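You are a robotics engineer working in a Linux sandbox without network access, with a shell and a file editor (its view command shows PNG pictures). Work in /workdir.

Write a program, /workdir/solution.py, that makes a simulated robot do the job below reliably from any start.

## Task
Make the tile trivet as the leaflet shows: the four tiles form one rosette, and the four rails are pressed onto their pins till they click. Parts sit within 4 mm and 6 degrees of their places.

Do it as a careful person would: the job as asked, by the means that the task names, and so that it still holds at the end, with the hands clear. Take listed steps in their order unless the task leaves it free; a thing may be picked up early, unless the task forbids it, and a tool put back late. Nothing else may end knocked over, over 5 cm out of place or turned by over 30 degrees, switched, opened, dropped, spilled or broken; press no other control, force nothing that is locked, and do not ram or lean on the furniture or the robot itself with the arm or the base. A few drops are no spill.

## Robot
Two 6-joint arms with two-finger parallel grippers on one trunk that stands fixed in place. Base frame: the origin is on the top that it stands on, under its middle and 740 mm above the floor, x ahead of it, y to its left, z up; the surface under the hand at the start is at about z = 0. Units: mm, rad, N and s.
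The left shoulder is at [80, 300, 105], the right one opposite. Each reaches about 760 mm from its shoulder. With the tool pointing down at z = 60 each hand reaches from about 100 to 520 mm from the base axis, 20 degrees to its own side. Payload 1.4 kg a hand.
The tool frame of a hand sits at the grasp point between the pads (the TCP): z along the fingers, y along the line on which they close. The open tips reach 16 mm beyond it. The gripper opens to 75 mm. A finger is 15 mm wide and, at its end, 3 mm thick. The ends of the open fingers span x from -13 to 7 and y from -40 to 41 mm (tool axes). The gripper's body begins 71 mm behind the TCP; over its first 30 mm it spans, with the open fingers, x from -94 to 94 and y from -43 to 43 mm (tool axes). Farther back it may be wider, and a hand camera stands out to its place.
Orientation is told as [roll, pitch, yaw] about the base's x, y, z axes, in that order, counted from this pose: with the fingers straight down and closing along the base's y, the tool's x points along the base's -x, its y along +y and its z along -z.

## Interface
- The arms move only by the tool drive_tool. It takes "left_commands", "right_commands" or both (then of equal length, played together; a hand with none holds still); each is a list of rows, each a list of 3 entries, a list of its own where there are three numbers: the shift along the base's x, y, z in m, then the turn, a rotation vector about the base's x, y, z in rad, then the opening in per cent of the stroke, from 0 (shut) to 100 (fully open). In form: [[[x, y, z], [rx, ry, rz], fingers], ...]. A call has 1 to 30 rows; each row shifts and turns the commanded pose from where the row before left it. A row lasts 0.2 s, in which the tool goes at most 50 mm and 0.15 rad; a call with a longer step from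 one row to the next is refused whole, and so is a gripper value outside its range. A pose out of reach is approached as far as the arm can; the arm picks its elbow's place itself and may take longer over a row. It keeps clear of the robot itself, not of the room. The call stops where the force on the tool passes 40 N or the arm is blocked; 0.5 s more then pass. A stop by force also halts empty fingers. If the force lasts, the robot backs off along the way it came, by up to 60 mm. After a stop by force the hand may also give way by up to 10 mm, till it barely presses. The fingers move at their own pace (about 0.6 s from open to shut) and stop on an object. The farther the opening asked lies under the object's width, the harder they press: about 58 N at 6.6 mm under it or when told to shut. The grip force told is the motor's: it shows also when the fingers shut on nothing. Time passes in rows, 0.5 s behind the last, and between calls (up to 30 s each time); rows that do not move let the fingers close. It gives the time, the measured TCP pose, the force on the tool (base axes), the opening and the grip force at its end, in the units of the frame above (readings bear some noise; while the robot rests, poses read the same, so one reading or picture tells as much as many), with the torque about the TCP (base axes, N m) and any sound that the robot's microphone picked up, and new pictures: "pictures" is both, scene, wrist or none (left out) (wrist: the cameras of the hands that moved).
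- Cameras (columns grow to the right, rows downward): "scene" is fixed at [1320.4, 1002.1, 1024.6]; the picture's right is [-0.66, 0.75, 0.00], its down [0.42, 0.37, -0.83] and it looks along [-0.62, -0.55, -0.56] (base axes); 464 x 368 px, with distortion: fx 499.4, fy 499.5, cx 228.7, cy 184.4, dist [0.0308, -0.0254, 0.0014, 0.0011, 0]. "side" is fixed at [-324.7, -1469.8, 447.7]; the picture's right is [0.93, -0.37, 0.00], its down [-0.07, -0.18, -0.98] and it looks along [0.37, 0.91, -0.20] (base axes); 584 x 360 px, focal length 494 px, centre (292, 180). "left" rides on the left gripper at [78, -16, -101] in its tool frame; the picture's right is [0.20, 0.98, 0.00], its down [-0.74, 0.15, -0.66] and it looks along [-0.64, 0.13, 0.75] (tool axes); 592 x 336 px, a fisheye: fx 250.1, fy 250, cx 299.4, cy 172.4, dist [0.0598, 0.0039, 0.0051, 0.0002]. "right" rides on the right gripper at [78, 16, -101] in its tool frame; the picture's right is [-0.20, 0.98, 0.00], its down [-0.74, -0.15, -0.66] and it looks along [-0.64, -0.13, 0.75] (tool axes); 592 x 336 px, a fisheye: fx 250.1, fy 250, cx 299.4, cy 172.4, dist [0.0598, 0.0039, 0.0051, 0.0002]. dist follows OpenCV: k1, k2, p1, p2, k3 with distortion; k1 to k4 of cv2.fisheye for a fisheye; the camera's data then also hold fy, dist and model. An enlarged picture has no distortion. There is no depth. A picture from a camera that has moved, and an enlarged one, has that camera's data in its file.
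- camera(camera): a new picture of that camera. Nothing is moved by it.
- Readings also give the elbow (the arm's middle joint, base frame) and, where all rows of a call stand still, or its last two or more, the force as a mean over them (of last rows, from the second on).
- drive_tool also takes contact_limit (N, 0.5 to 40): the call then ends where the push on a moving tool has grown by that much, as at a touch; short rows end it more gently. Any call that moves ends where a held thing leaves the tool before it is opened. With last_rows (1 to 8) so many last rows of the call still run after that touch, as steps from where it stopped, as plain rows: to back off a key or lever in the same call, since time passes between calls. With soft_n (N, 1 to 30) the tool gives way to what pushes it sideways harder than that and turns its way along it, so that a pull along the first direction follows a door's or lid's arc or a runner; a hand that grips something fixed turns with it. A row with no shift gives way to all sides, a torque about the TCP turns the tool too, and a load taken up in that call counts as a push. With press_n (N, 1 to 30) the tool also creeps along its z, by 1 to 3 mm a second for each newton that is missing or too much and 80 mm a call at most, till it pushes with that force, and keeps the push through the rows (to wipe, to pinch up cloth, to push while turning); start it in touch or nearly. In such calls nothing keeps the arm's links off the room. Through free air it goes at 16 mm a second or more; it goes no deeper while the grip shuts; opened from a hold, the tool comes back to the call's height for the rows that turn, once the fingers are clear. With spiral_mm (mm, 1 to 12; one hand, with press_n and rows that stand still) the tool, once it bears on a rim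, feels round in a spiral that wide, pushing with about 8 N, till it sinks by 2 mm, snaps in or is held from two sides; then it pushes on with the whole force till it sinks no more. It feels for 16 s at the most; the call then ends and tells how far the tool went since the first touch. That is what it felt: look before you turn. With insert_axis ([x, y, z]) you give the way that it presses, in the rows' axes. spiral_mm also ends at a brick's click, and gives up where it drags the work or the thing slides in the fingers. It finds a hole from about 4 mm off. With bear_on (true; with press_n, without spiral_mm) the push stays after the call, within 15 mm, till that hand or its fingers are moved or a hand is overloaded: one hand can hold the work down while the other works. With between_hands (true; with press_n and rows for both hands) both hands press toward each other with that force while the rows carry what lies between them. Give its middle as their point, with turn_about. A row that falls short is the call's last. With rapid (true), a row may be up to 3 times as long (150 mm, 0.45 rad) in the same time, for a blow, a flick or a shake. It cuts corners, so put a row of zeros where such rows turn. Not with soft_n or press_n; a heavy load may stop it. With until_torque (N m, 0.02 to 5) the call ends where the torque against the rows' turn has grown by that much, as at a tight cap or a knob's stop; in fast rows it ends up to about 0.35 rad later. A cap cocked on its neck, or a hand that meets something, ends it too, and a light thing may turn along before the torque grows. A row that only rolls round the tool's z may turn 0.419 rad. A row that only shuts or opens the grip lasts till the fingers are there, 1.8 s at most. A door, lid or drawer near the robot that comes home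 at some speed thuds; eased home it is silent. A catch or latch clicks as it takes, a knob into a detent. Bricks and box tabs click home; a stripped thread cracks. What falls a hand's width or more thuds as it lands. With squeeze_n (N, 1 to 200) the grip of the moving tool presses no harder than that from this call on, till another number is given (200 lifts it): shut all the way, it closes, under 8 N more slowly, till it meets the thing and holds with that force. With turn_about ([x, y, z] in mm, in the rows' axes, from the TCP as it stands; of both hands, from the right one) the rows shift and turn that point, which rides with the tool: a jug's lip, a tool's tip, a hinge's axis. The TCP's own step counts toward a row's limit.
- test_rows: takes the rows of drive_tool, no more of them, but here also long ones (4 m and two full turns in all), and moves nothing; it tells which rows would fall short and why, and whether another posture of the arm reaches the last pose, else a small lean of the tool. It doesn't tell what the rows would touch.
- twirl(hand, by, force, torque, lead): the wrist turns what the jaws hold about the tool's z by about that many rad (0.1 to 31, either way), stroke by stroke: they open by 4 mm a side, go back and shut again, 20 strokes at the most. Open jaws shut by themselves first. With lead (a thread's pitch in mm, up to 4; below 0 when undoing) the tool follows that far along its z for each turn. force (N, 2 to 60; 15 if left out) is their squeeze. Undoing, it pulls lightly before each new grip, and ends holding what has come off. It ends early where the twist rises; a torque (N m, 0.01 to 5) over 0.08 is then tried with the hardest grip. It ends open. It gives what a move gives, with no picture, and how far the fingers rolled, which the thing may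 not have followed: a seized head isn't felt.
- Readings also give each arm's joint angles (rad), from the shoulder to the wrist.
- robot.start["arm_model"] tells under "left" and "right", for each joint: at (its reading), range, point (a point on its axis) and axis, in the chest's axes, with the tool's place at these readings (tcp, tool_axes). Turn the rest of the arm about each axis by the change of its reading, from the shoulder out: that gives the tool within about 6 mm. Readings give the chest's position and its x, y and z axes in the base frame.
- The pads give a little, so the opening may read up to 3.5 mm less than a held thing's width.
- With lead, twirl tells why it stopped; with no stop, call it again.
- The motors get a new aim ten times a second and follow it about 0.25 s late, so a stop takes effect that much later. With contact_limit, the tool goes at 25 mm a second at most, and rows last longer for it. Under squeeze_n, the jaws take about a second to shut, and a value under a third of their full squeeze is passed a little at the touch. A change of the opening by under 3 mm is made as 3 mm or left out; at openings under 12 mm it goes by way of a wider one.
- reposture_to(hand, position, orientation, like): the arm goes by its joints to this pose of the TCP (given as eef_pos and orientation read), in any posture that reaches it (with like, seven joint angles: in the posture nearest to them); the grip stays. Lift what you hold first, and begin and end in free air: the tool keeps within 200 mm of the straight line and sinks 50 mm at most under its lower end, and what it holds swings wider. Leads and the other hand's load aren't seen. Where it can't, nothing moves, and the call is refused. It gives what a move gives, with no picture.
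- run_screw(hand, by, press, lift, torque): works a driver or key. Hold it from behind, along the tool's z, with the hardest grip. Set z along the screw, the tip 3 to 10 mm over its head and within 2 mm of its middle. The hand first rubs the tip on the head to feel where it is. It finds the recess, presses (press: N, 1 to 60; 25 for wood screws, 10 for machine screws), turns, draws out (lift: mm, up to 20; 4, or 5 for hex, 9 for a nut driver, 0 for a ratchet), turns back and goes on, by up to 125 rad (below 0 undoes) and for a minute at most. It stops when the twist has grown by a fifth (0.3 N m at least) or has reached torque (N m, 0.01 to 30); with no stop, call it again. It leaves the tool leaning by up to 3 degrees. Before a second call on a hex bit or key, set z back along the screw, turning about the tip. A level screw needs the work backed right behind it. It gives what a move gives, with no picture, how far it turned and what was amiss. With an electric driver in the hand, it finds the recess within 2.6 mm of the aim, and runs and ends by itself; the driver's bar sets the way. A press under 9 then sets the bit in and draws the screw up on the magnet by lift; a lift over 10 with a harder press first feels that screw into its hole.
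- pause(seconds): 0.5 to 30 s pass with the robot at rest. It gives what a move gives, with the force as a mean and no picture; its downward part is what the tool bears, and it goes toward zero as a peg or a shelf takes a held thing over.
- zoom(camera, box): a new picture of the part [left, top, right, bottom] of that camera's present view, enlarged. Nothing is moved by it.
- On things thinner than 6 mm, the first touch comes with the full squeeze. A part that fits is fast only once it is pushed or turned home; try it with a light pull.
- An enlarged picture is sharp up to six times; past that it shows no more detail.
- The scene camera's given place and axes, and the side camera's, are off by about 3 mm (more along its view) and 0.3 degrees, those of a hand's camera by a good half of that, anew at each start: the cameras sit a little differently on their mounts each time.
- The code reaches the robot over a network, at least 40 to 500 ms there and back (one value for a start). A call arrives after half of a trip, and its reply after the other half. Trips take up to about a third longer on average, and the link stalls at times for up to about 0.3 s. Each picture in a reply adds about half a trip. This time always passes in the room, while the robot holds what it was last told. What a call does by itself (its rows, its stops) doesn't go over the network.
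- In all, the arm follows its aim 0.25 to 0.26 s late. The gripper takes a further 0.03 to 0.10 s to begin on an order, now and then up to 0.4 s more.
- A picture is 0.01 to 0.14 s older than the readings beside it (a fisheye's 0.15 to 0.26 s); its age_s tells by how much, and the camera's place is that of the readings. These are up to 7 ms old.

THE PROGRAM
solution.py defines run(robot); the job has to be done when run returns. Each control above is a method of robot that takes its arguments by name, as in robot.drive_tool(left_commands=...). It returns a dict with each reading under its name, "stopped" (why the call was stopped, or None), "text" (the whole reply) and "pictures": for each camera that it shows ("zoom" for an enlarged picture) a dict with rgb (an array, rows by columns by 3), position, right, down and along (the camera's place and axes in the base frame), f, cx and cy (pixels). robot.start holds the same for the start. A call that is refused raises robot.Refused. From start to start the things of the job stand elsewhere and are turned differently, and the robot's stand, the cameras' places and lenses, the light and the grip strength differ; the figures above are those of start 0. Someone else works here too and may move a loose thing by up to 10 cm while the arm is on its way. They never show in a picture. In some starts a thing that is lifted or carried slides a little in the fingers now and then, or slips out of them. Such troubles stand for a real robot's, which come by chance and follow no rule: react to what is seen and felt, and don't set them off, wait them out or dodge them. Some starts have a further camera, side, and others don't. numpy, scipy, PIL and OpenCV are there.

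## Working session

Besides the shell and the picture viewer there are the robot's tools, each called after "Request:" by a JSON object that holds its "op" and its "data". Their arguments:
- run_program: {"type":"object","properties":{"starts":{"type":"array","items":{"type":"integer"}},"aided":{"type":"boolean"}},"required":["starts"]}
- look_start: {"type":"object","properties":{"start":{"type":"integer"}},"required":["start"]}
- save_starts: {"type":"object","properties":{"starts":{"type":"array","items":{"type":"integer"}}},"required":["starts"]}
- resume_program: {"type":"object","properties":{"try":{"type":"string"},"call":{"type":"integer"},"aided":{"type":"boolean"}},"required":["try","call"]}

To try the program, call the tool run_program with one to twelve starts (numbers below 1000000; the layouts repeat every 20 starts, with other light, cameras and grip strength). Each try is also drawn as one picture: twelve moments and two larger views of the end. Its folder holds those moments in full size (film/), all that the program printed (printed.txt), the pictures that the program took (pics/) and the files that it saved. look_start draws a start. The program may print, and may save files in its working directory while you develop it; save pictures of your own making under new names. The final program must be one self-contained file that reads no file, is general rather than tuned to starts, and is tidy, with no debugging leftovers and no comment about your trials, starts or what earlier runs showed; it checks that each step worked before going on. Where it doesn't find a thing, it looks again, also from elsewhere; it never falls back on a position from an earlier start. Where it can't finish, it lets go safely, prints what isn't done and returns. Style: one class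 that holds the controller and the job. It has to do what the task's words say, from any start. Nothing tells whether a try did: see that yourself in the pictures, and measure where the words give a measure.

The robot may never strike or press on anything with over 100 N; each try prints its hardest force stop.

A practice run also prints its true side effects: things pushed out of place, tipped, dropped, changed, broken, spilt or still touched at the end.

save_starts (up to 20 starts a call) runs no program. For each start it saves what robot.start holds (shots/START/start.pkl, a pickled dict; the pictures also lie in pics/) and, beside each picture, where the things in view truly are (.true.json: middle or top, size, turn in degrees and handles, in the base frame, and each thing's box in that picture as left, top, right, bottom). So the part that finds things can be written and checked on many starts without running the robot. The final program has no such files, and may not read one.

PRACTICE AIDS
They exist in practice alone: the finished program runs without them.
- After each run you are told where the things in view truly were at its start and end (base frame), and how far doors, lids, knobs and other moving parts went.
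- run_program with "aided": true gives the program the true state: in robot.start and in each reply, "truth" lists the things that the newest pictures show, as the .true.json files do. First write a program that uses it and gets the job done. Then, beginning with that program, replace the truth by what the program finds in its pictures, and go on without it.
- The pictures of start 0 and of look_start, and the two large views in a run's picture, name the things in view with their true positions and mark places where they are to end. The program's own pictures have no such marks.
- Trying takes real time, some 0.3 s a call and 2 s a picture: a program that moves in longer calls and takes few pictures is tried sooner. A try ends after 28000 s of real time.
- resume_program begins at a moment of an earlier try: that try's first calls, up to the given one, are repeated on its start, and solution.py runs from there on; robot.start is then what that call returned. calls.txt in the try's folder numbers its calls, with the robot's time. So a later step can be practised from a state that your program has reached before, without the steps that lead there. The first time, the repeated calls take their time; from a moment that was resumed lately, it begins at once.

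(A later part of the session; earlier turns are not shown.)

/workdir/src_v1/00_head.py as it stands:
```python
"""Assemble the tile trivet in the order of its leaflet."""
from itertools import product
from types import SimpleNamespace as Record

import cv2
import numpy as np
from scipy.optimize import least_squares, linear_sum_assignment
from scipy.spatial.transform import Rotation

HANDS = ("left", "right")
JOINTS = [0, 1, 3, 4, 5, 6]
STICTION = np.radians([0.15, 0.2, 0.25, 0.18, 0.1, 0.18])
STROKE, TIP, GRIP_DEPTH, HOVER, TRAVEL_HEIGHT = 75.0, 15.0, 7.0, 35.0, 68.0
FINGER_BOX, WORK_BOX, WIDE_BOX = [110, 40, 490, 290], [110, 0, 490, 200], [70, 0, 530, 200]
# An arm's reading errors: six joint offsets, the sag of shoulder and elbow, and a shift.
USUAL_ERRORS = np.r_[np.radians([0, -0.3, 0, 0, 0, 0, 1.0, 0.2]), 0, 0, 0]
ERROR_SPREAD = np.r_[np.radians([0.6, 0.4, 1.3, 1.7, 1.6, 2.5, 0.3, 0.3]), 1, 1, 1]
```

View /workdir/v/m1.jpg

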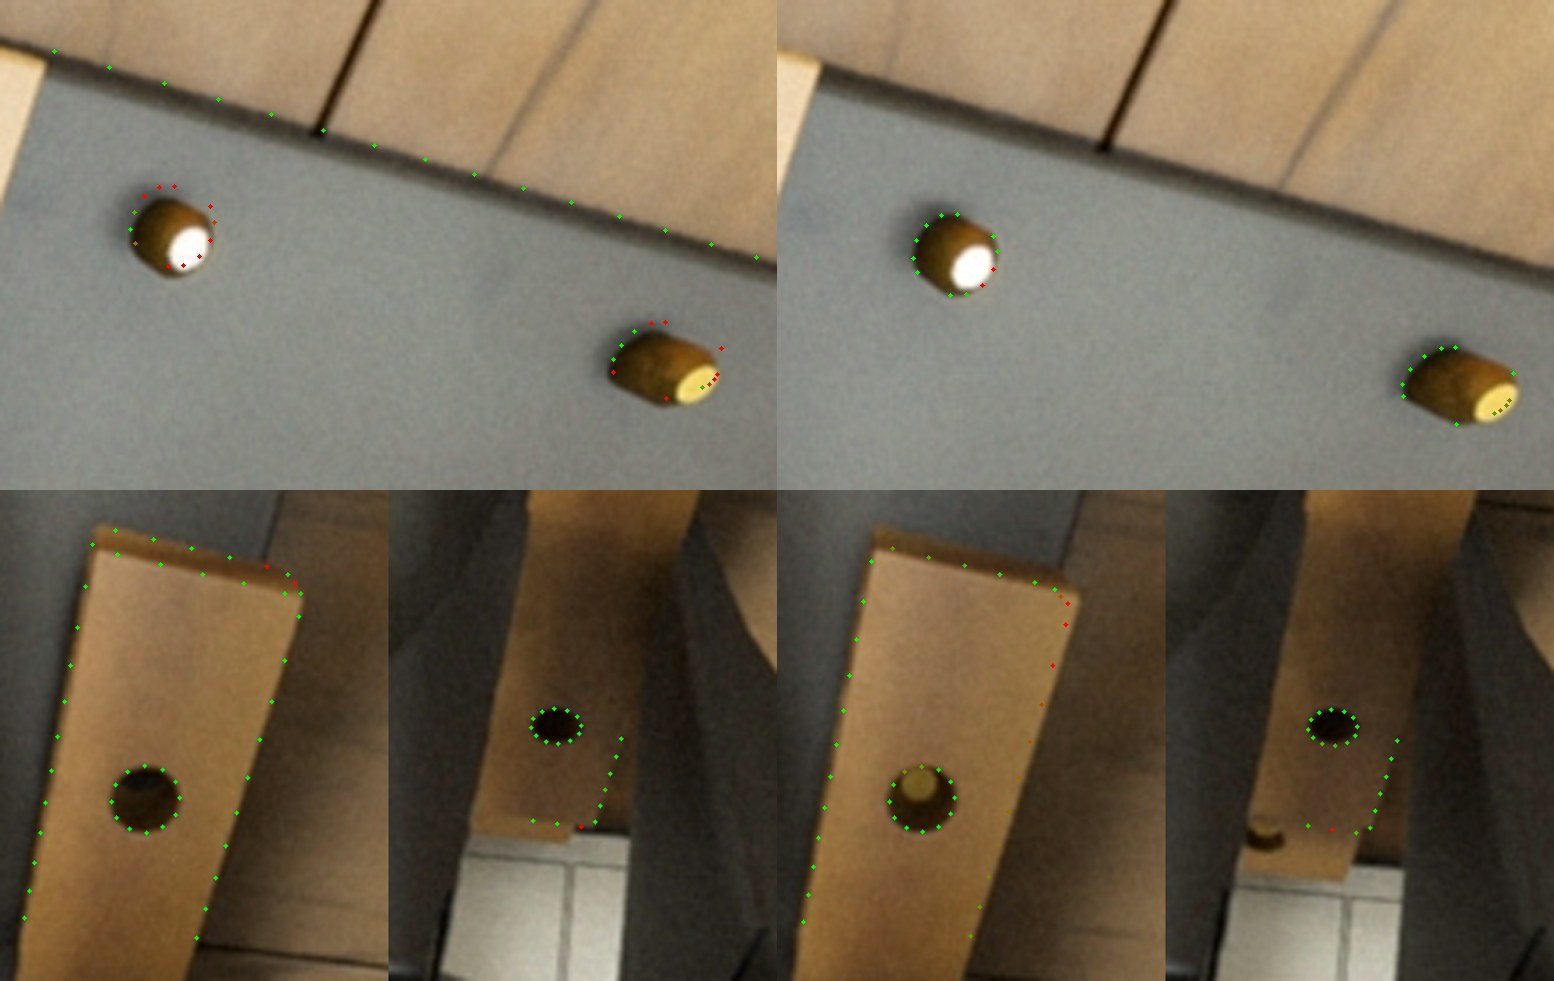

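```bash
cd /workdir && wc -l src/*.py && cat solution.py | head -20 && ls
```

```text
   19 src/00_head.py
  152 src/10_geom.py
  187 src/20_shapes.py
  283 src/30_vision.py
  127 src/40_plan.py
  474 src/50_motion.py
 1242 total
import sys; sys.path.insert(0,'/workdir')
from dev import *
def run(robot):
    j=TrivetJob(robot); out=[]; arm=j.arms[1]; j.set_gap(arm,0)
    for x,y,yaw,lean in ((330,30,0,0),(330,30,1.57,0),(330,30,-1.57,0),(200,-20,0,0),(300,-330,0.7,0.2),(430,-300,0,-0.2)):
        R=rot(yaw*Z)@rot(lean*Y)@DOWN; T=pose(R,np.array([x,y,0])-TIP*R[:,2])
        if leeway(arm,posture(arm,T))<.05: print('skip',x,y,yaw); continue
        j.travel(arm,raised(T,20)); j.reach(arm,raised(T,3),1.5,3,6)
        r0=j.reading; seq=[]
        for k in range(6):
            j.send(arm,[np.r_[0,0,-5,0,0,0]]*2); r=j.reading
            seq.append({a:b for a,b in r.items() if a!='pictures'})
            if r['stopped']: print(k,r['stopped']); break
        j.send(arm,[np.r_[0,0,10,0,0,0]]*(len(seq)+2))
        out.append(({a:b for a,b in r0.items() if a!='pictures'},seq))
    j.park(arm)
    pickle.dump((arm,out),open('stiff.pkl','wb'))
E_base.npy
E_both.npy
E_tool.npy
V17.pkl
V9c.pkl
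__pycache__
build.sh
bundle.pkl
bundle2.pkl
core.py
data.py
det.pkl
dev.py
exp.py
hangs.py
kin.py
mont.py
ov.py
pics
runs
shots
solution.py
src
src_v1
start0
survey_run.py
t1.py
t10.py
t11.py
t12.py
t13.py
t14.py
t15.py
t16.py
t17.py
t18.py
t19.py
t2.py
t20.py
t21.py
t22.py
t23.py
t3.py
t4.py
t5.py
t6.py
t7.py
t8.py
t9.py
terms.pkl
trivet.py
truecal.pkl
v
vis0.py
```

```bash
cd /workdir && cat src/00_head.py src/10_geom.py src/20_shapes.py
```

```text
"""Assemble the tile trivet in the order of its leaflet."""
from contextlib import suppress
from itertools import product
from types import SimpleNamespace as Record

import cv2
import numpy as np
from scipy.optimize import least_squares, linear_sum_assignment
from scipy.spatial.transform import Rotation

HANDS = ("left", "right")
JOINTS = [0, 1, 3, 4, 5, 6]
STICTION = np.radians([0.15, 0.2, 0.25, 0.18, 0.1, 0.18])
STROKE, TIP, GRIP_DEPTH, HOVER, TRAVEL_HEIGHT = 75.0, 15.0, 7.0, 35.0, 68.0
FINGER_BOX, WORK_BOX, WIDE_BOX = [110, 40, 490, 290], [110, 0, 490, 200], [70, 0, 530, 200]
# An arm's reading errors: six joint offsets, the sag of shoulder and elbow, and a shift.
USUAL_ERRORS = np.r_[np.radians([0, -0.3, 0, 0, 0, 0, 1.0, 0.2]), 0, 0, 0]
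ERROR_SPREAD = np.r_[np.radians([0.6, 0.4, 1.3, 1.7, 1.6, 2.5, 0.3, 0.3]), 1, 1, 1]

# ---------------------------------------------------------------- geometry

DOWN = np.diag([-1.0, 1.0, -1.0])
inv = np.linalg.inv
norm = np.linalg.norm


def rot(vector):
    return cv2.Rodrigues(np.asarray(vector, float))[0]


def rotvec(R):
    return Rotation.from_matrix(R[:3, :3]).as_rotvec()


def pose(R=None, p=(0, 0, 0)):
    T = np.eye(4)
    T[:3, :3] = np.eye(3) if R is None else R
    T[:3, 3] = p
    return T


def flat(x, y, z=0.0, yaw=0.0):
    return pose(rot([0, 0, yaw]), (x, y, z))


def apply(T, points):
    return np.asarray(points, float) @ T[:3, :3].T + T[:3, 3]


def yaw_of(T):
    return np.arctan2(T[1, 0], T[0, 0])


def twist(T):
    """Shift and rotation vector of a pose."""
    return np.r_[T[:3, 3], rotvec(T)]


def untwist(d):
    return pose(rot(d[3:]), d[:3])


def raised(T, dz):
    return pose(p=(0, 0, dz)) @ T


def cross(a, b):
    return np.array([a[1] * b[2] - a[2] * b[1], a[2] * b[0] - a[0] * b[2], a[0] * b[1] - a[1] * b[0]])


def angle_about(axis, a, b):
    return np.arctan2(axis @ cross(a, b), a @ b - (axis @ a) * (axis @ b))


def turn_about(axis, point, angle):
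    R = rot(axis * angle)
    return pose(R, point - R @ point)


def make_arm(start, hand):
    """The kinematic chain of one arm, its camera mount and its (yet unknown) reading errors."""
    model = start["arm_model"][hand]
    chest = pose(np.array(start["chest axes"], float).T, start["chest position"])
    axes = np.array(model["axis"])[JOINTS] @ chest[:3, :3].T
    picture = start["pictures"][hand]
    camera = pose(np.array([picture["right"], picture["down"], picture["along"]]).T, picture["position"])
    arm = Record(
        hand=hand, at=np.array(model["at"])[JOINTS], limits=np.array(model["range"])[JOINTS],
        points=apply(chest, np.array(model["point"])[JOINTS]), axes=axes / norm(axes, axis=1)[:, None],
        tool=chest @ pose(rot(rotvec(np.array(model["tool_axes"]).T)), model["tcp"]),
        mount=untwist(twist(inv(read_pose(start, hand)) @ camera)),
        opening=100.0, lead=np.zeros(6), held=None, origin=None, parked=True, tried=[])
    arm.wrist = arm.points[4] + arm.axes[4] * (arm.axes[4] @ (arm.points[5] - arm.points[4]))
    straight = arm.at[2] - angle_about(arm.axes[1], *np.diff(arm.points[1:4], axis=0))
    arm.limits[2, 0] = max(arm.limits[2, 0], straight + 0.3)
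    arm.errors, arm.goal = anchored(arm, USUAL_ERRORS), arm.at
    return arm


def read_pose(reading, hand):
    R = Rotation.from_euler("xyz", reading[hand + "_orientation"]).as_matrix() @ DOWN
    return pose(R, reading[hand + "_eef_pos"])


def forward(arm, q, joints=6):
    """How the first joints move what lies beyond them, from the model's own posture to q."""
    T = np.eye(4)
    for i in range(joints):
        T = T @ turn_about(arm.axes[i], arm.points[i], q[i] - arm.at[i])
    return T


def inverse(arm, tool):
    """Joint angles for a tool pose; the elbow is straight where it is too far off."""
    a, p = arm.axes, arm.points
    motion = tool @ inv(arm.tool)
    d1 = angle_about(a[0], arm.wrist - p[0], apply(motion, arm.wrist) - p[0])
    motion = turn_about(a[0], p[0], -d1) @ motion
    roll_axis = motion[:3, :3] @ a[5]
    pitch = angle_about(a[1], cross(a[1], a[5]), cross(a[1], roll_axis))
    rest = rot(-pitch * a[1]) @ motion[:3, :3]
    d5 = angle_about(a[4], a[5], rest @ a[5])
    d6 = angle_about(a[5], a[4], rot(-d5 * a[4]) @ rest @ a[4])
    upper, fore = p[2] - p[1], p[3] - p[2]
    span = apply(motion, arm.wrist) + rot(pitch * a[1]) @ (p[3] - arm.wrist) - p[1]
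    cosine = (span @ span - upper @ upper - fore @ fore) / (2 * norm(upper) * norm(fore))
    bend = np.arccos(np.clip(cosine, -1, 1))
    d3 = bend - angle_about(a[1], upper, fore)
    d2 = angle_about(a[1], upper + rot(d3 * a[1]) @ fore, span)
    q = arm.at + [d1, d2, d3, pitch - d2 - d3, d5, d6]
    q[5] = (q[5] + np.pi) % (2 * np.pi) - np.pi
    return q


def true_joints(arm, q, errors=None):
    """The angles that the links really have at the readings q: offsets, and sag under the arm's weight."""
    errors = arm.errors if errors is None else errors
    elbow, wrist = apply(forward(arm, q, 2), arm.points[2]), apply(forward(arm, q, 4), arm.wrist)
    shoulder = apply(forward(arm, q, 1), arm.points[1])
    levers = norm((wrist - shoulder)[:2]) / 300 - 1, norm((wrist - elbow)[:2]) / 300 - 0.8
    return q + errors[:6] + [0, errors[6] * levers[0], errors[7] * levers[1], 0, 0, 0]


def correction(arm, q, errors=None):
    """The motion that takes the tool from where it is read to where it is."""
    errors = arm.errors if errors is None else errors
    return pose(p=errors[8:11]) @ forward(arm, true_joints(arm, q, errors)) @ inv(forward(arm, q))


def anchored(arm, errors):
    """The errors with their shift counted from the starting posture, where the tool's place is read best."""
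    tcp = arm.tool[:3, 3]
    return np.r_[errors[:8], 2 * errors[8:] + tcp - apply(correction(arm, arm.at, errors), tcp)]


def posture(arm, tool):
    """The joint angles that are read when the tool truly is at a pose."""
    q = inverse(arm, pose(p=-arm.errors[8:]) @ tool)
    return 2 * q - true_joints(arm, q)


def leeway(arm, q):
    """How far (rad) the joints are from their ends; below 0 the posture is out of reach."""
    return min((q - arm.limits[:, 0]).min(), (arm.limits[:, 1] - q).min())


def station(arm, azimuth, radius, height, lean=0.0, roll=0.0):
    """A tool pose about the arm's shoulder; the azimuth (degrees, like lean and roll) counts away from the other arm."""
    side = np.sign(arm.points[0][1])
    R = rot([0, -np.radians(lean), 0]) @ rot([0, 0, np.radians(roll)]) @ DOWN
    return flat(*arm.points[0][:2], 0, side * np.radians(azimuth)) @ pose(R, (radius, 0, height))

# ---------------------------------------------------------------- shapes
# A shape is a box with points on the edges that show in a picture. Each point is a row of six vectors:
# its place, the edge's direction, the way across it, the normals of the two faces that meet there, and
# the change of colour on that way (zero for any change); then whether it shows in outline only, and its weight.

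X, Y, Z = np.eye(3)
ANY = np.zeros(3)
PINS = [(sx * x, sy * y) for (x, y), sx, sy in product(((64, 70.5), (70.5, 34)), (-1, 1), (-1, 1))]


def edge_point(place, along, across, faces, change, outline=False, weight=1.0):
    return np.r_[place, along, across, faces[0], faces[1], change, outline, weight]


def box_edges(half, step, change=ANY, outline=False, inset=0.3, weights=(1.0, 1.0, 1.0)):
    """Points along a box's edges; rounded edges show a little inside of it."""
    rows = []
    for axis, s1, s2 in product(range(3), (-1, 1), (-1, 1)):
        along, a, b = np.roll(np.eye(3), -axis, axis=0) * [[1], [s1], [s2]]
        count = int(2 * half[axis] / step)
        for s in (np.arange(count) + 0.5) / max(count, 1) * 2 - 1:
            place = (s * along + a + b) * half - (a + b) * inset
            rows.append(edge_point(place, along, a + b, (a, b), change, outline, weights[axis]))
    return rows


def painted(corners, z, change, weight=1.0):
    """Points midway between the corners of a line on a level face; across is to its right."""
    corners = np.c_[corners, np.full(len(corners), z)]
    up = Z * np.sign(z)
    return [edge_point((a + b) / 2, (b - a) / norm(b - a), cross(b - a, Z) / norm(b - a), (up, up), change, False, weight)
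            for a, b in zip(corners, corners[1:])]


def arc(centre, radius, first, last, count):
    angles = np.radians(np.linspace(first, last, count + 1))
    return np.c_[np.cos(angles), np.sin(angles)] * radius / np.cos((angles[1] - angles[0]) / 2) + centre


def halved(corners):
    corners = np.array(corners, float)
    return np.insert(corners, np.arange(1, len(corners)), (corners[1:] + corners[:-1]) / 2, axis=0)


def make_shape(name, half, rows, period, ends=()):
    """Past the ends along the named axes, the shape's lone edges have points that count against it."""
    edges = np.array(rows)
    lone = [edges]
    for axis in ends:
        past = edges[(np.abs(edges[:, 3 + axis]) > 0.99) & (np.abs(edges[:, axis]) > half[axis] - 22) & (edges[:, 6:9] @ Z != 0)]
        past[:, axis] = np.sign(past[:, axis]) * (2 * half[axis] + 4) - past[:, axis]
        past[:, 19] *= -1.5
        lone.append(past)
    half = np.array(half, float)
    core = np.array(list(product(*(np.linspace(4 - h, h - 4, int(h / 5) + 1) for h in half[:2]), [0])))
    corners = np.array(list(product((-1, 1), repeat=3))) * half
    return Record(name=name, half=half, edges=edges, lone=np.vstack(lone), period=np.radians(period), core=core, corners=corners)


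def tile_shape():
    """The yellow corner, which goes to the rosette's middle, is the one at -x, -y."""
    corner, from_blue = np.array([-28.65, -28.65]), np.array([0.8, 0.6, 0.1])
    rows = painted(arc(corner, 14.35, 8, 82, 5), 5, [-0.7, -0.55, 0.4])
    rows += painted(arc(corner, 46.2, 3, 87, 14), 5, -from_blue) + painted(arc(corner, 53.05, 3, 87, 16), 5, from_blue)
    for line, change in (([(43.6, 0.0), (35.3, 6.0), (25.3, 7.6), (16.9, 3.0)], from_blue),
                         ([(14.2, 9.7), (23.5, 12.3), (29.3, 20.4), (30.9, 30.9)], [0, 0.4, 0.9]),
                         ([(46.7, 46.7), (52.6, 47.8), (54.3, 40.2)], [0.7, 0.4, 0.6])):
        line = halved(line) + corner
        rows += painted(line, 5, change) + painted(line[::-1, ::-1], 5, change)
    return make_shape("tile", (29, 29, 5), rows, 360)


def rail_shape(name, length, holes):
    half = np.array([length / 2, 11, 6.5])
    rows = box_edges(half, 4.3, inset=(0.33, 0.06, 0.1), weights=(0.6, 1.2, 0.6))
    for x, z in product((-holes, holes), (-6.4, 6.4)):
        rows += painted(arc((x, 0), 4.04, 0, 360, 12), z, [0.75, 0.55, 0.35], 1.5)
    return Record(holes=holes, **vars(make_shape(name, half, rows, 180, (0,))))


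def base_shape():
    half = np.array([82.5, 82.5, 5.5])
    rows = [row for row in box_edges(half, 6.5, [1.2, 0, -1.2], True, (0.16, 0.16, 0.86)) if row[2] > 4.6]
    profile = np.array([(3.4, 5.5), (3.4, 13.7), (1.2, 16.5)])
    for x, y in PINS:
        for angle in np.arange(12) * np.pi / 6:
            out = rot(angle * Z) @ X
            faces = [-Z, out, 0.9 * out + 0.44 * Z, Z]
            for i, (radius, z) in enumerate(profile):
                place = [x, y, z] + radius * out
                rows.append(edge_point(place, cross(Z, out), faces[i] + faces[i + 1], faces[i:i + 2], 1.3 * Z, True))
    return make_shape("base", half, rows, 180)


def sheet_shape(name, half, change, period):
    """Something flat that is brighter than what lies round it."""
    rows = [row for row in box_edges(np.array(half), 9, change) if row[2] > 0 and row[5] == 0]
    return make_shape(name, half, rows, period, (0, 1))


def fingertip_edges(gap):
    """The outline of the two fingertips as the hand's camera sees them, in the tool's frame."""
    corners = np.array([(-24.4, 0, -8), (-6, 0, TIP), (5.6, 0, TIP), (5.6, 2.75, TIP), (6.3, 6.3, -8)]) + gap / 2 * Y
    stretches = (-Y, (0, 0.9, 10), 1), (-Y, (0.25, 0.8, 3), 1), (Z, (0.35, 0.65, 2), 3), (Y, (0.12, 1, 10), 1)
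    return np.array([edge_point((a + s * (b - a)) * mirror, (b - a) / norm(b - a) * mirror, out * mirror, (X, X),
                                [0.6, 0.55, 0.4], False, weight)
                     for mirror in ([1, 1, 1], [1, -1, 1])
                     for a, b, (out, steps, weight) in zip(corners, corners[1:], stretches) for s in np.linspace(*steps)])


def moved_edges(edges, T):
    edges = edges.copy()
    edges[:, :15] = (edges[:, :15].reshape(-1, 3) @ T[:3, :3].T).reshape(-1, 15)
    edges[:, :3] += T[:3, 3]
    return edges


TILE, BASE = tile_shape(), base_shape()
LONG, SHORT = rail_shape("long rail", 163, 64), rail_shape("short rail", 117, 34)
BOARDS = [sheet_shape("board", (length / 2, 100, 5), [-0.5, -0.7, -0.5], period) for length, period in ((200, 90), (260, 180))]
LEAFLET = sheet_shape("leaflet", (148.5, 210, 1), [0.4, 0, -0.9], 360)
LEANING = pose(rot(-np.radians(63) * Y)) @ flat(LEAFLET.half[0], 0)
ON_SIDE, HALF_TURN = pose(rot(np.pi / 2 * X)), flat(0, 0, 0, np.pi)
PIN = Record(name="pin", half=np.array([3.3, 3.3, 5.5]))

# The leaflet's steps: each part and its place on the base, whose frame lies in the middle of its plate.
# The tiles are pushed tight into the corner of the first two rails.
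STEPS = [(LONG, flat(0, 70.5, 12)), (SHORT, flat(-70.5, 0, 12, np.pi / 2)),
         (TILE, flat(-30.5, 30.5, 10.5, np.pi / 2)), (TILE, flat(27.5, 30.5, 10.5)),
         (TILE, flat(-30.5, -27.5, 10.5, np.pi)), (TILE, flat(27.5, -27.5, 10.5, -np.pi / 2)),
         (SHORT, flat(70.5, 0, 12, np.pi / 2)), (LONG, flat(0, -70.5, 12))]


def thing(shape, T):
    return Record(shape=shape, pose=T)


def carried(T, things):
    return [thing(part.shape, T @ part.pose) for part in things]


def outside(box, points):
    """How far each point lies outside a thing's box; below 0 it is inside."""
    return (np.abs(apply(inv(box.pose), points)) - box.shape.half).max(axis=-1)


def overlap(a, b):
    return min(outside(a, apply(b.pose, b.shape.core)).min(), outside(b, apply(a.pose, a.shape.core)).min()) < 0


def lies_over(part, other):
    points = apply(raised(part.pose, other.pose[2, 3] - part.pose[2, 3]), part.shape.core)
    return part.pose[2, 3] > other.pose[2, 3] + 3 and outside(other, points).min() < 3


def rise(part, place):
    """How far the part's highest corner stands above where it would be in a level place."""
    return apply(part.pose, part.shape.corners)[:, 2].max() - place[2, 3] - part.shape.half[2]


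def apart(shape, a, b):
    """How far a shape's corners go from one pose to another."""
    return norm(apply(a, shape.corners) - apply(b, shape.corners), axis=1).max()


def like(T, other):
    """A pose of a thing that is the same after half a turn about the vertical, in the form nearer to another."""
    return T if T[:3, 0] @ other[:3, 0] >= 0 else T @ (HALF_TURN if abs(T[2, 2]) > 0.7 else pose(rot(np.pi * Y)))


def alike(a, b, within):
    """Whether two things are of one shape and lie about the same."""
    return a.shape is b.shape and apart(a.shape, a.pose, b.pose if a.shape is TILE else like(b.pose, a.pose)) < within


def squared(shape, T):
    """A rail's pose, taken to lie square on a face: with its z up if it lies flat, with its y up if on its side."""
    if shape is TILE:
        return T
    across = cross(Z, T[:3, 0]) / norm(T[:2, 0])
    level = pose(np.array([T[:3, 0], across, cross(T[:3, 0], across)]).T, T[:3, 3])
    return level if abs(T[2, 2]) > abs(T[2, 1]) else level @ ON_SIDE


def on_side(part):
    return part.pose[2, 1] > part.pose[2, 2]
```

```bash
cd /workdir && cat src/30_vision.py
```

```text
# ---------------------------------------------------------------- vision

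# Sections of a finger: z, x from, x to, thickness.
FINGER = np.array([(TIP, -6, 6, 2.8), (-10, -26, 6.5, 6.8), (-46, -50, 7, 28), (-64, -55, 7, 32)])
NEARBY = [(0, 0, 0), (9, 0, 0), (-9, 0, 0), (0, 9, 0), (0, -9, 0)]
HUE = np.array([[1.0, 0, -1], [1, -1, 0], [0, 0, 0]])


def project(view, points):
    """Pixels of points given in the camera's frame."""
    return points[..., :2] / np.maximum(points[..., 2:], 1) * view.focal + view.centre


def sample(image, pixels):
    pixels = pixels.astype(np.float32)
    return cv2.remap(image, pixels[..., 0], pixels[..., 1], cv2.INTER_LINEAR, borderMode=cv2.BORDER_REPLICATE)


def make_view(arm, reading, picture):
    """A picture with its camera's place as read, and a mask of what the gripper doesn't hide."""
    view = Record(arm=arm, rgb=picture["rgb"].astype(np.float32), focal=picture["f"], read=read_pose(reading, arm.hand),
                  centre=np.array([picture["cx"], picture["cy"]]), joints=np.array(reading[arm.hand + "_joint angles"])[JOINTS])
    inner = reading[arm.hand + "_finger_gap"] / 2
    solids = [list(product((-60, 8), (-45 - inner, 45 + inner), (-62, -130)))]
    for side, rings in product((-1, 1), zip(FINGER, FINGER[1:])):
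        solids.append([(x, side * (inner + y), z) for z, x0, x1, thick in rings for x in (x0, x1) for y in (0, thick)])
    free = np.ones(view.rgb.shape[:2], np.uint8)
    for corners in solids:
        pixels = project(view, apply(inv(arm.mount), corners))
        cv2.fillConvexPoly(free, cv2.convexHull(np.round(pixels).astype(np.int32)), 0)
    view.free = cv2.erode(free, np.ones((7, 7), np.uint8), borderValue=0).astype(np.float32)
    return view


def camera_pose(view, errors=None):
    return correction(view.arm, view.joints, errors) @ view.read @ view.arm.mount


def hidden_by(thing, eye, points):
    """Which of the points lie behind a thing, seen from the eye."""
    to_thing = inv(thing.pose)
    eye, half = apply(to_thing, eye), thing.shape.half
    rays = apply(to_thing, points) - eye + 1e-9
    a, b = (-half - eye) / rays, (half - eye) / rays
    enter, leave = np.minimum(a, b).max(axis=1), np.maximum(a, b).min(axis=1)
    return (enter < leave) & (enter < 1 - 1.2 / norm(rays, axis=1))


def facing(edges, eye):
    """The edge points that show from the eye, given in their own frame."""
    rays = eye - edges[:, :3]
    rays /= norm(rays, axis=1)[:, None]
    turned = np.sort([(edges[:, 9:12] * rays).sum(axis=1), (edges[:, 12:15] * rays).sum(axis=1)], axis=0)
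    return edges[((turned[0] <= 0) & (turned[1] > 0)) | ((turned[0] > 0.14) & (edges[:, 18] == 0))]


def edge_profiles(view, edges, to_camera, reach):
    """For each edge point: how strong an edge there is at each pixel across it, and how a twist of the thing moves it."""
    points = apply(to_camera, edges[:, :3])
    pixels = project(view, points)
    along = project(view, apply(to_camera, edges[:, :3] + 0.1 * edges[:, 3:6])) - pixels
    along /= norm(along, axis=1)[:, None] + 1e-12
    across = along[:, ::-1] * [-1, 1]
    outward = project(view, apply(to_camera, edges[:, :3] + 0.1 * edges[:, 6:9])) - pixels
    across *= np.where((across * outward).sum(axis=1) < 0, -1, 1)[:, None]
    slope = np.c_[across * view.focal, -((pixels - view.centre) * across).sum(axis=1)] / np.maximum(points[:, 2:], 1)
    slope = slope @ to_camera[:3, :3]
    line = pixels[:, None] + np.arange(-reach - 1, reach + 2)[:, None] * across[:, None]
    colours = sum(sample(view.rgb, line + shift * along[:, None]) for shift in (-1.3, 0, 1.3)) / 3
    change = (colours[:, 2:] - colours[:, :-2]) / (colours.mean(axis=(1, 2), keepdims=True) + 20)
    expected = np.maximum(np.einsum("ijk,ik->ij", change, edges[:, 15:18]), 0)
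    strength = np.where(edges[:, 15:18].any(axis=1)[:, None], expected, norm(change, axis=2))
    free = sample(view.free, line[:, 1:-1]) * (points[:, 2:] > 20)
    return strength * free, free[:, reach] > 0.9, np.c_[slope, np.cross(edges[:, :3], slope)], pixels


def fit(view, edges, guess, spread, slack, others=()):
    """Draw a thing's pose onto the edges in a picture, from up to slack mm off and within spread (mm, rad) of the guess.

    The result has the pose, the share of the edge points in view that were met, the share that is in view, and the
    information matrix."""
    camera, T = camera_pose(view), guess
    reach = int(np.clip(slack * view.focal / max(apply(inv(camera), guess[:3, 3])[2], 60), 4, 36))
    prior = np.diag(1 / np.square(spread))
    for reach in [reach // 2 ** i for i in range(4) if reach // 2 ** i > 3] + [3, 3]:
        turned = facing(edges, apply(inv(T), camera[:3, 3]))
        shown = turned
        for other in others:
            shown = shown[~hidden_by(other, camera[:3, 3], apply(T, shown[:, :3]))]
        if len(shown) < 8:
            return Record(pose=guess, score=0.0, seen=0.0)
        strength, free, jacobian, pixels = edge_profiles(view, shown, inv(camera) @ T, reach)
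        offsets, pull = np.arange(-reach, reach + 1), strength ** 3 / (1 + (strength / 0.25) ** 2)
        step, drift = np.zeros(6), twist(inv(guess) @ T)
        for width in reach * np.array([0.6, 0.5, 0.4, 0.35]):
            near = pull * np.exp(-0.5 * ((offsets - (jacobian @ step)[:, None]) / width) ** 2)
            mass = near.sum(axis=1) + 1e-12
            found = near @ offsets / mass
            weight = np.maximum(shown[:, 19], 0) * free * mass / (mass + 0.05 ** 3) / (width ** 2 + 3 * (found - jacobian @ step) ** 2)
            information = jacobian.T @ (jacobian * weight[:, None])
            step = np.linalg.solve(information + prior, jacobian.T @ (weight * found) - prior @ drift)
        T = T @ untwist(step)
    peak = strength[:, 2:5].max(axis=1)
    met = peak ** 2 / (peak ** 2 + 0.06 ** 2) * (peak > 0.8 * strength.max(axis=1)) * np.exp(-(found - jacobian @ step) ** 2)
    total = np.maximum(shown[:, 19], 0) @ free + 1e-9
    return Record(pose=T, score=met * free @ shown[:, 19] / total, seen=total / np.maximum(turned[:, 19], 0).sum(),
                  view=view, to_camera=inv(camera) @ T, information=information, pixels=pixels[free], met=met[free])


def level_map(view, height, scale, size):
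    """The picture as it lies on a level plane below the camera: colours, where they are valid, and the map's corner."""
    camera = camera_pose(view)
    corner = camera[:2, 3] + 0.45 * camera[2, 3] * camera[:2, 2] / norm(camera[:2, 2]) - scale * size / 2
    xs, ys = np.meshgrid(np.arange(size) * scale + corner[0], np.arange(size) * scale + corner[1])
    points = apply(inv(camera), np.dstack([xs, ys, np.full(xs.shape, height)]))
    pixels = project(view, points)
    valid = sample(view.free, pixels) * (points[..., 2] > 20) * (norm(points, axis=2) < 1.9 * (camera[2, 3] - height))
    return sample(cv2.GaussianBlur(view.rgb, (0, 0), 0.7), pixels), valid, corner


def edge_field(view, height, scale, tint):
    """The spectrum of the edges on that plane, each as a complex number of twice its direction."""
    size = cv2.getOptimalDFTSize(int(800 / scale))
    colours, valid, corner = level_map(view, height, scale / 2, 2 * size)
    logs = cv2.transform(np.log(colours + 20), tint)
    field = ((cv2.Sobel(logs, -1, 1, 0) + 1j * cv2.Sobel(logs, -1, 0, 1)) ** 2).sum(axis=2) / 64
    field = np.dstack([field.real, field.imag]) * (valid / (np.abs(field) + 0.035 ** 2))[..., None]
    field = cv2.GaussianBlur(field.astype(np.float32), (0, 0), 1.5)[::2, ::2]
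    return Record(spectrum=cv2.dft(field), corner=corner, scale=scale, height=height)


def matches(field, edges, period, count):
    """The level poses at which a shape's top edges lie best on the field's."""
    edges = edges[(np.abs(edges[:, 5]) < 0.1) & (np.maximum(edges[:, 11], edges[:, 14]) > 0.9)]
    size, radius = len(field.spectrum), norm(edges[:, :2], axis=1).max()
    best, best_yaw = np.zeros((2, size, size), np.float32)
    for yaw in np.linspace(0, period, int(period * radius / field.scale / 2.2), endpoint=False):
        places = (edges[:, 0] + 1j * edges[:, 1]) * np.exp(1j * yaw) / field.scale
        values = -edges[:, 19] * np.exp(2j * (np.arctan2(edges[:, 4], edges[:, 3]) + yaw)) / np.maximum(edges[:, 19], 0).sum()
        template = np.zeros((size, size, 2), np.float32)
        np.add.at(template, (np.round(places.imag).astype(int), np.round(places.real).astype(int)), np.c_[values.real, values.imag])
        spectrum = cv2.mulSpectrums(field.spectrum, cv2.dft(template), 0, conjB=True)
        score = cv2.idft(spectrum, flags=cv2.DFT_SCALE)[..., 0]
        best_yaw[score > best] = yaw
        best = np.maximum(best, score)
    rows, columns = np.nonzero((best >= cv2.dilate(best, np.ones((5, 5), np.uint8))) & (best > 0.1))
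    order = np.argsort(-best[rows, columns])[:count]
    return [(flat(*(field.corner + field.scale * np.array([c, r])), field.height, best_yaw[r, c]), best[r, c])
            for r, c in zip(rows[order], columns[order])]


def fit_base(view, fitted, guess, spread, slack, others=()):
    """Fit the base together with the parts on it."""
    eye = apply(inv(guess), camera_pose(view)[:3, 3])
    edges = [BASE.edges] + [moved_edges(part.shape.edges, part.pose) for part in fitted]
    for part, rows in zip(fitted, edges[1:]):
        rows[:, 19] *= 0.4 if part.shape is TILE else 1
    edges = np.vstack(edges)
    for part in fitted:
        covered = (edges[:, 18] > 0) & (outside(part, edges[:, :3]) < 2)
        edges = edges[~covered & ~hidden_by(part, eye, edges[:, :3])]
    return fit(view, edges, guess, spread, slack, others)


def find_base(view, fitted=(), others=()):
    """The base, wherever it lies in the picture and however far off the arm's readings are."""
    outline = BASE.edges[BASE.edges[:, 2] < BASE.half[2]]
    guesses = [T @ flat(0, 0, -BASE.half[2], quarter * np.pi / 2) for quarter in range(4 if fitted else 2)
               for T, _ in matches(edge_field(view, 11, 6, HUE), outline, np.pi / 2, 4)]
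    for part in fitted[:3:2]:
        field = edge_field(view, 22, 2.5, np.eye(3))
        guesses += [raised(T, -part.shape.half[2]) @ turn @ inv(part.pose) for turn in (np.eye(4), HALF_TURN)
                    for T, _ in matches(field, part.shape.edges, part.shape.period, 6)]
    fits = [fit_base(view, fitted, T, (15, 15, 10, 0.06, 0.06, 0.1), 14, others) for T in guesses]
    return max((f for f in fits if f.score > 0.64 and f.seen > 0.45), key=lambda f: f.score, default=None)


def landmark(fits, level=False):
    """What fits of one thing in several pictures tell about the arms; a level one rests on the table."""
    first = fits[0].pose
    first = flat(*first[:2, 3], BASE.half[2], yaw_of(first)) if level else first
    floor = np.diag(np.square([0.7, 0.7, 0.5, 0.003, 0.003, 0.003]))
    scales = [np.linalg.cholesky(inv(4 * inv(f.information + 1e-3 * np.eye(6)) + floor)).T for f in fits]
    freedom = np.eye(6)[:, [0, 1, 5]] if level else np.eye(6)
    return Record(first=first, scales=scales, mean=freedom @ np.linalg.pinv(np.vstack(scales) @ freedom),
                  sights=[(f.view, f.to_camera @ inv(f.pose) @ like(f.pose, first)) for f in fits])


def agreed(mark, camera):
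    """A landmark's pose, and how badly each picture agrees with it."""
    misses = [scale @ twist(inv(mark.first) @ camera(view) @ T) for (view, T), scale in zip(mark.sights, mark.scales)]
    mean = mark.mean @ np.concatenate(misses)
    return mark.first @ untwist(mean), np.array(misses) - np.array(mark.scales) @ mean


def calibrate(arms, marks):
    """Set the arms' errors so that all pictures agree on the landmarks."""
    views = {id(view): view for mark in marks for view, _ in mark.sights}

    def unpack(x):
        return {arm.hand: anchored(arm, USUAL_ERRORS + part * ERROR_SPREAD) for arm, part in zip(arms, np.split(x, 2))}

    def misfits(x):
        errors = unpack(x)
        cameras = {key: camera_pose(view, errors[view.arm.hand]) for key, view in views.items()}
        return np.concatenate([x] + [agreed(mark, lambda view: cameras[id(view)])[1].ravel() for mark in marks])

    errors = unpack(least_squares(misfits, np.zeros(2 * len(ERROR_SPREAD)), loss="soft_l1", f_scale=2.5, max_nfev=15).x)
    for arm in arms:
        arm.errors = errors[arm.hand]


def clusters(found):
    """The good fits, grouped by the thing that they show, one from each picture."""
    groups = []
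    for find in sorted((f for f in found if f.score > 0.7), key=lambda f: -f.score):
        group = next((g for g in groups if overlap(g[0], find) or alike(g[0], find, 35)), None)
        if group is None:
            groups.append([find])
        elif alike(group[0], find, 35) and all(find.view is not other.view for other in group):
            group.append(find)
    return [group for group in groups if len(group) > 1 and group[0].score > 0.8]


def candidates(views, shapes, height=18, scale=2.5, spread=(8, 8, 8, 0.1, 0.1, 0.1)):
    """Every fair fit of these shapes in the pictures."""
    found = []
    for view in views:
        field = edge_field(view, height, scale, np.eye(3))
        for shape, lie in [(shape, np.eye(4)) for shape in shapes] + [(s, ON_SIDE) for s in shapes if s is LONG or s is SHORT]:
            for T, _ in matches(field, moved_edges(shape.lone, lie), shape.period, 16):
                result = fit(view, shape.lone, raised(T, -np.abs(lie[2, :3]) @ shape.half) @ lie, spread, 2.5 * scale)
                result.shape = shape
                if result.score > 0.55 and result.seen > (0.35 if shape.name == "board" else 0.7):
                    found.append(result)
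    return found


def rated(found, views):
    """The finds that could rest where they are, with their merit: how well the arm's other pictures bear them out."""
    for find in found:
        find.pose = camera_pose(find.view) @ find.to_camera
        if -8 < apply(find.pose, find.shape.corners)[:, 2].min() < 30:
            fits = [fit(view, find.shape.lone, find.pose, (4, 4, 2, 0.015, 0.015, 0.02), 5) for view in views
                    if view.arm is find.view.arm and norm(camera_pose(view)[:3, 3] - find.pose[:3, 3]) < 480]
            find.merit = find.score + sum(f.score * f.seen for f in fits) / (sum(f.seen for f in fits) + 0.1)
            yield find


def select(found, wanted, known, least):
    """The best finds that leave each other and the known things room, one for each of the wanted shapes at the most."""
    chosen = []
    for find in sorted(found, key=lambda f: -f.merit):
        room = sum(shape is find.shape for shape in wanted) > sum(other.shape is find.shape for other in chosen)
        if room and find.merit > least and not any(overlap(find, other) or alike(find, other, 18) for other in chosen + known):
            chosen.append(find)
    return chosen


def merged(part, found):
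    """A part, at the pose that all its good fits agree on."""
    mark = landmark([part] + [other for other in found if other.score > 0.7 and alike(part, other, 15)])
    return thing(part.shape, squared(part.shape, agreed(mark, camera_pose)[0]))


def find_boards(views, base):
    """The two boards; each looks much like a piece of the other, so they are chosen as a pair."""
    found = list(rated(candidates(views, BOARDS, 10, 5, (10, 10, 2, 0.01, 0.01, 0.1)), views))
    pairs = [select(found, [second], [base, best], 1.1) + [best]
             for first, second in (BOARDS, BOARDS[::-1]) for best in select(found, [first], [base], 1.1)]
    return max(pairs, key=lambda pair: sum(board.merit for board in pair), default=[])


def find_leaflet(views):
    """The leaflet on its stand, which faces the robot, found by its foot."""
    foot, found = moved_edges(LEAFLET.lone[LEAFLET.lone[:, 0] < -148], flat(LEAFLET.half[0], 0)), []
    for view in views:
        for T, _ in matches(edge_field(view, 0, 6, HUE), foot, np.pi, 5):
            T = T if T[:2, 0] @ T[:2, 3] > 0 else T @ HALF_TURN
            result = fit(view, moved_edges(LEAFLET.edges, LEANING), T, (10, 40, 0.5, 0.003, 0.03, 0.05), 40)
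            found.append(Record(shape=LEAFLET, pose=result.pose @ LEANING, merit=(result.score - 0.4) * result.seen))
    return select(found, [LEAFLET], [], 0.12)
```

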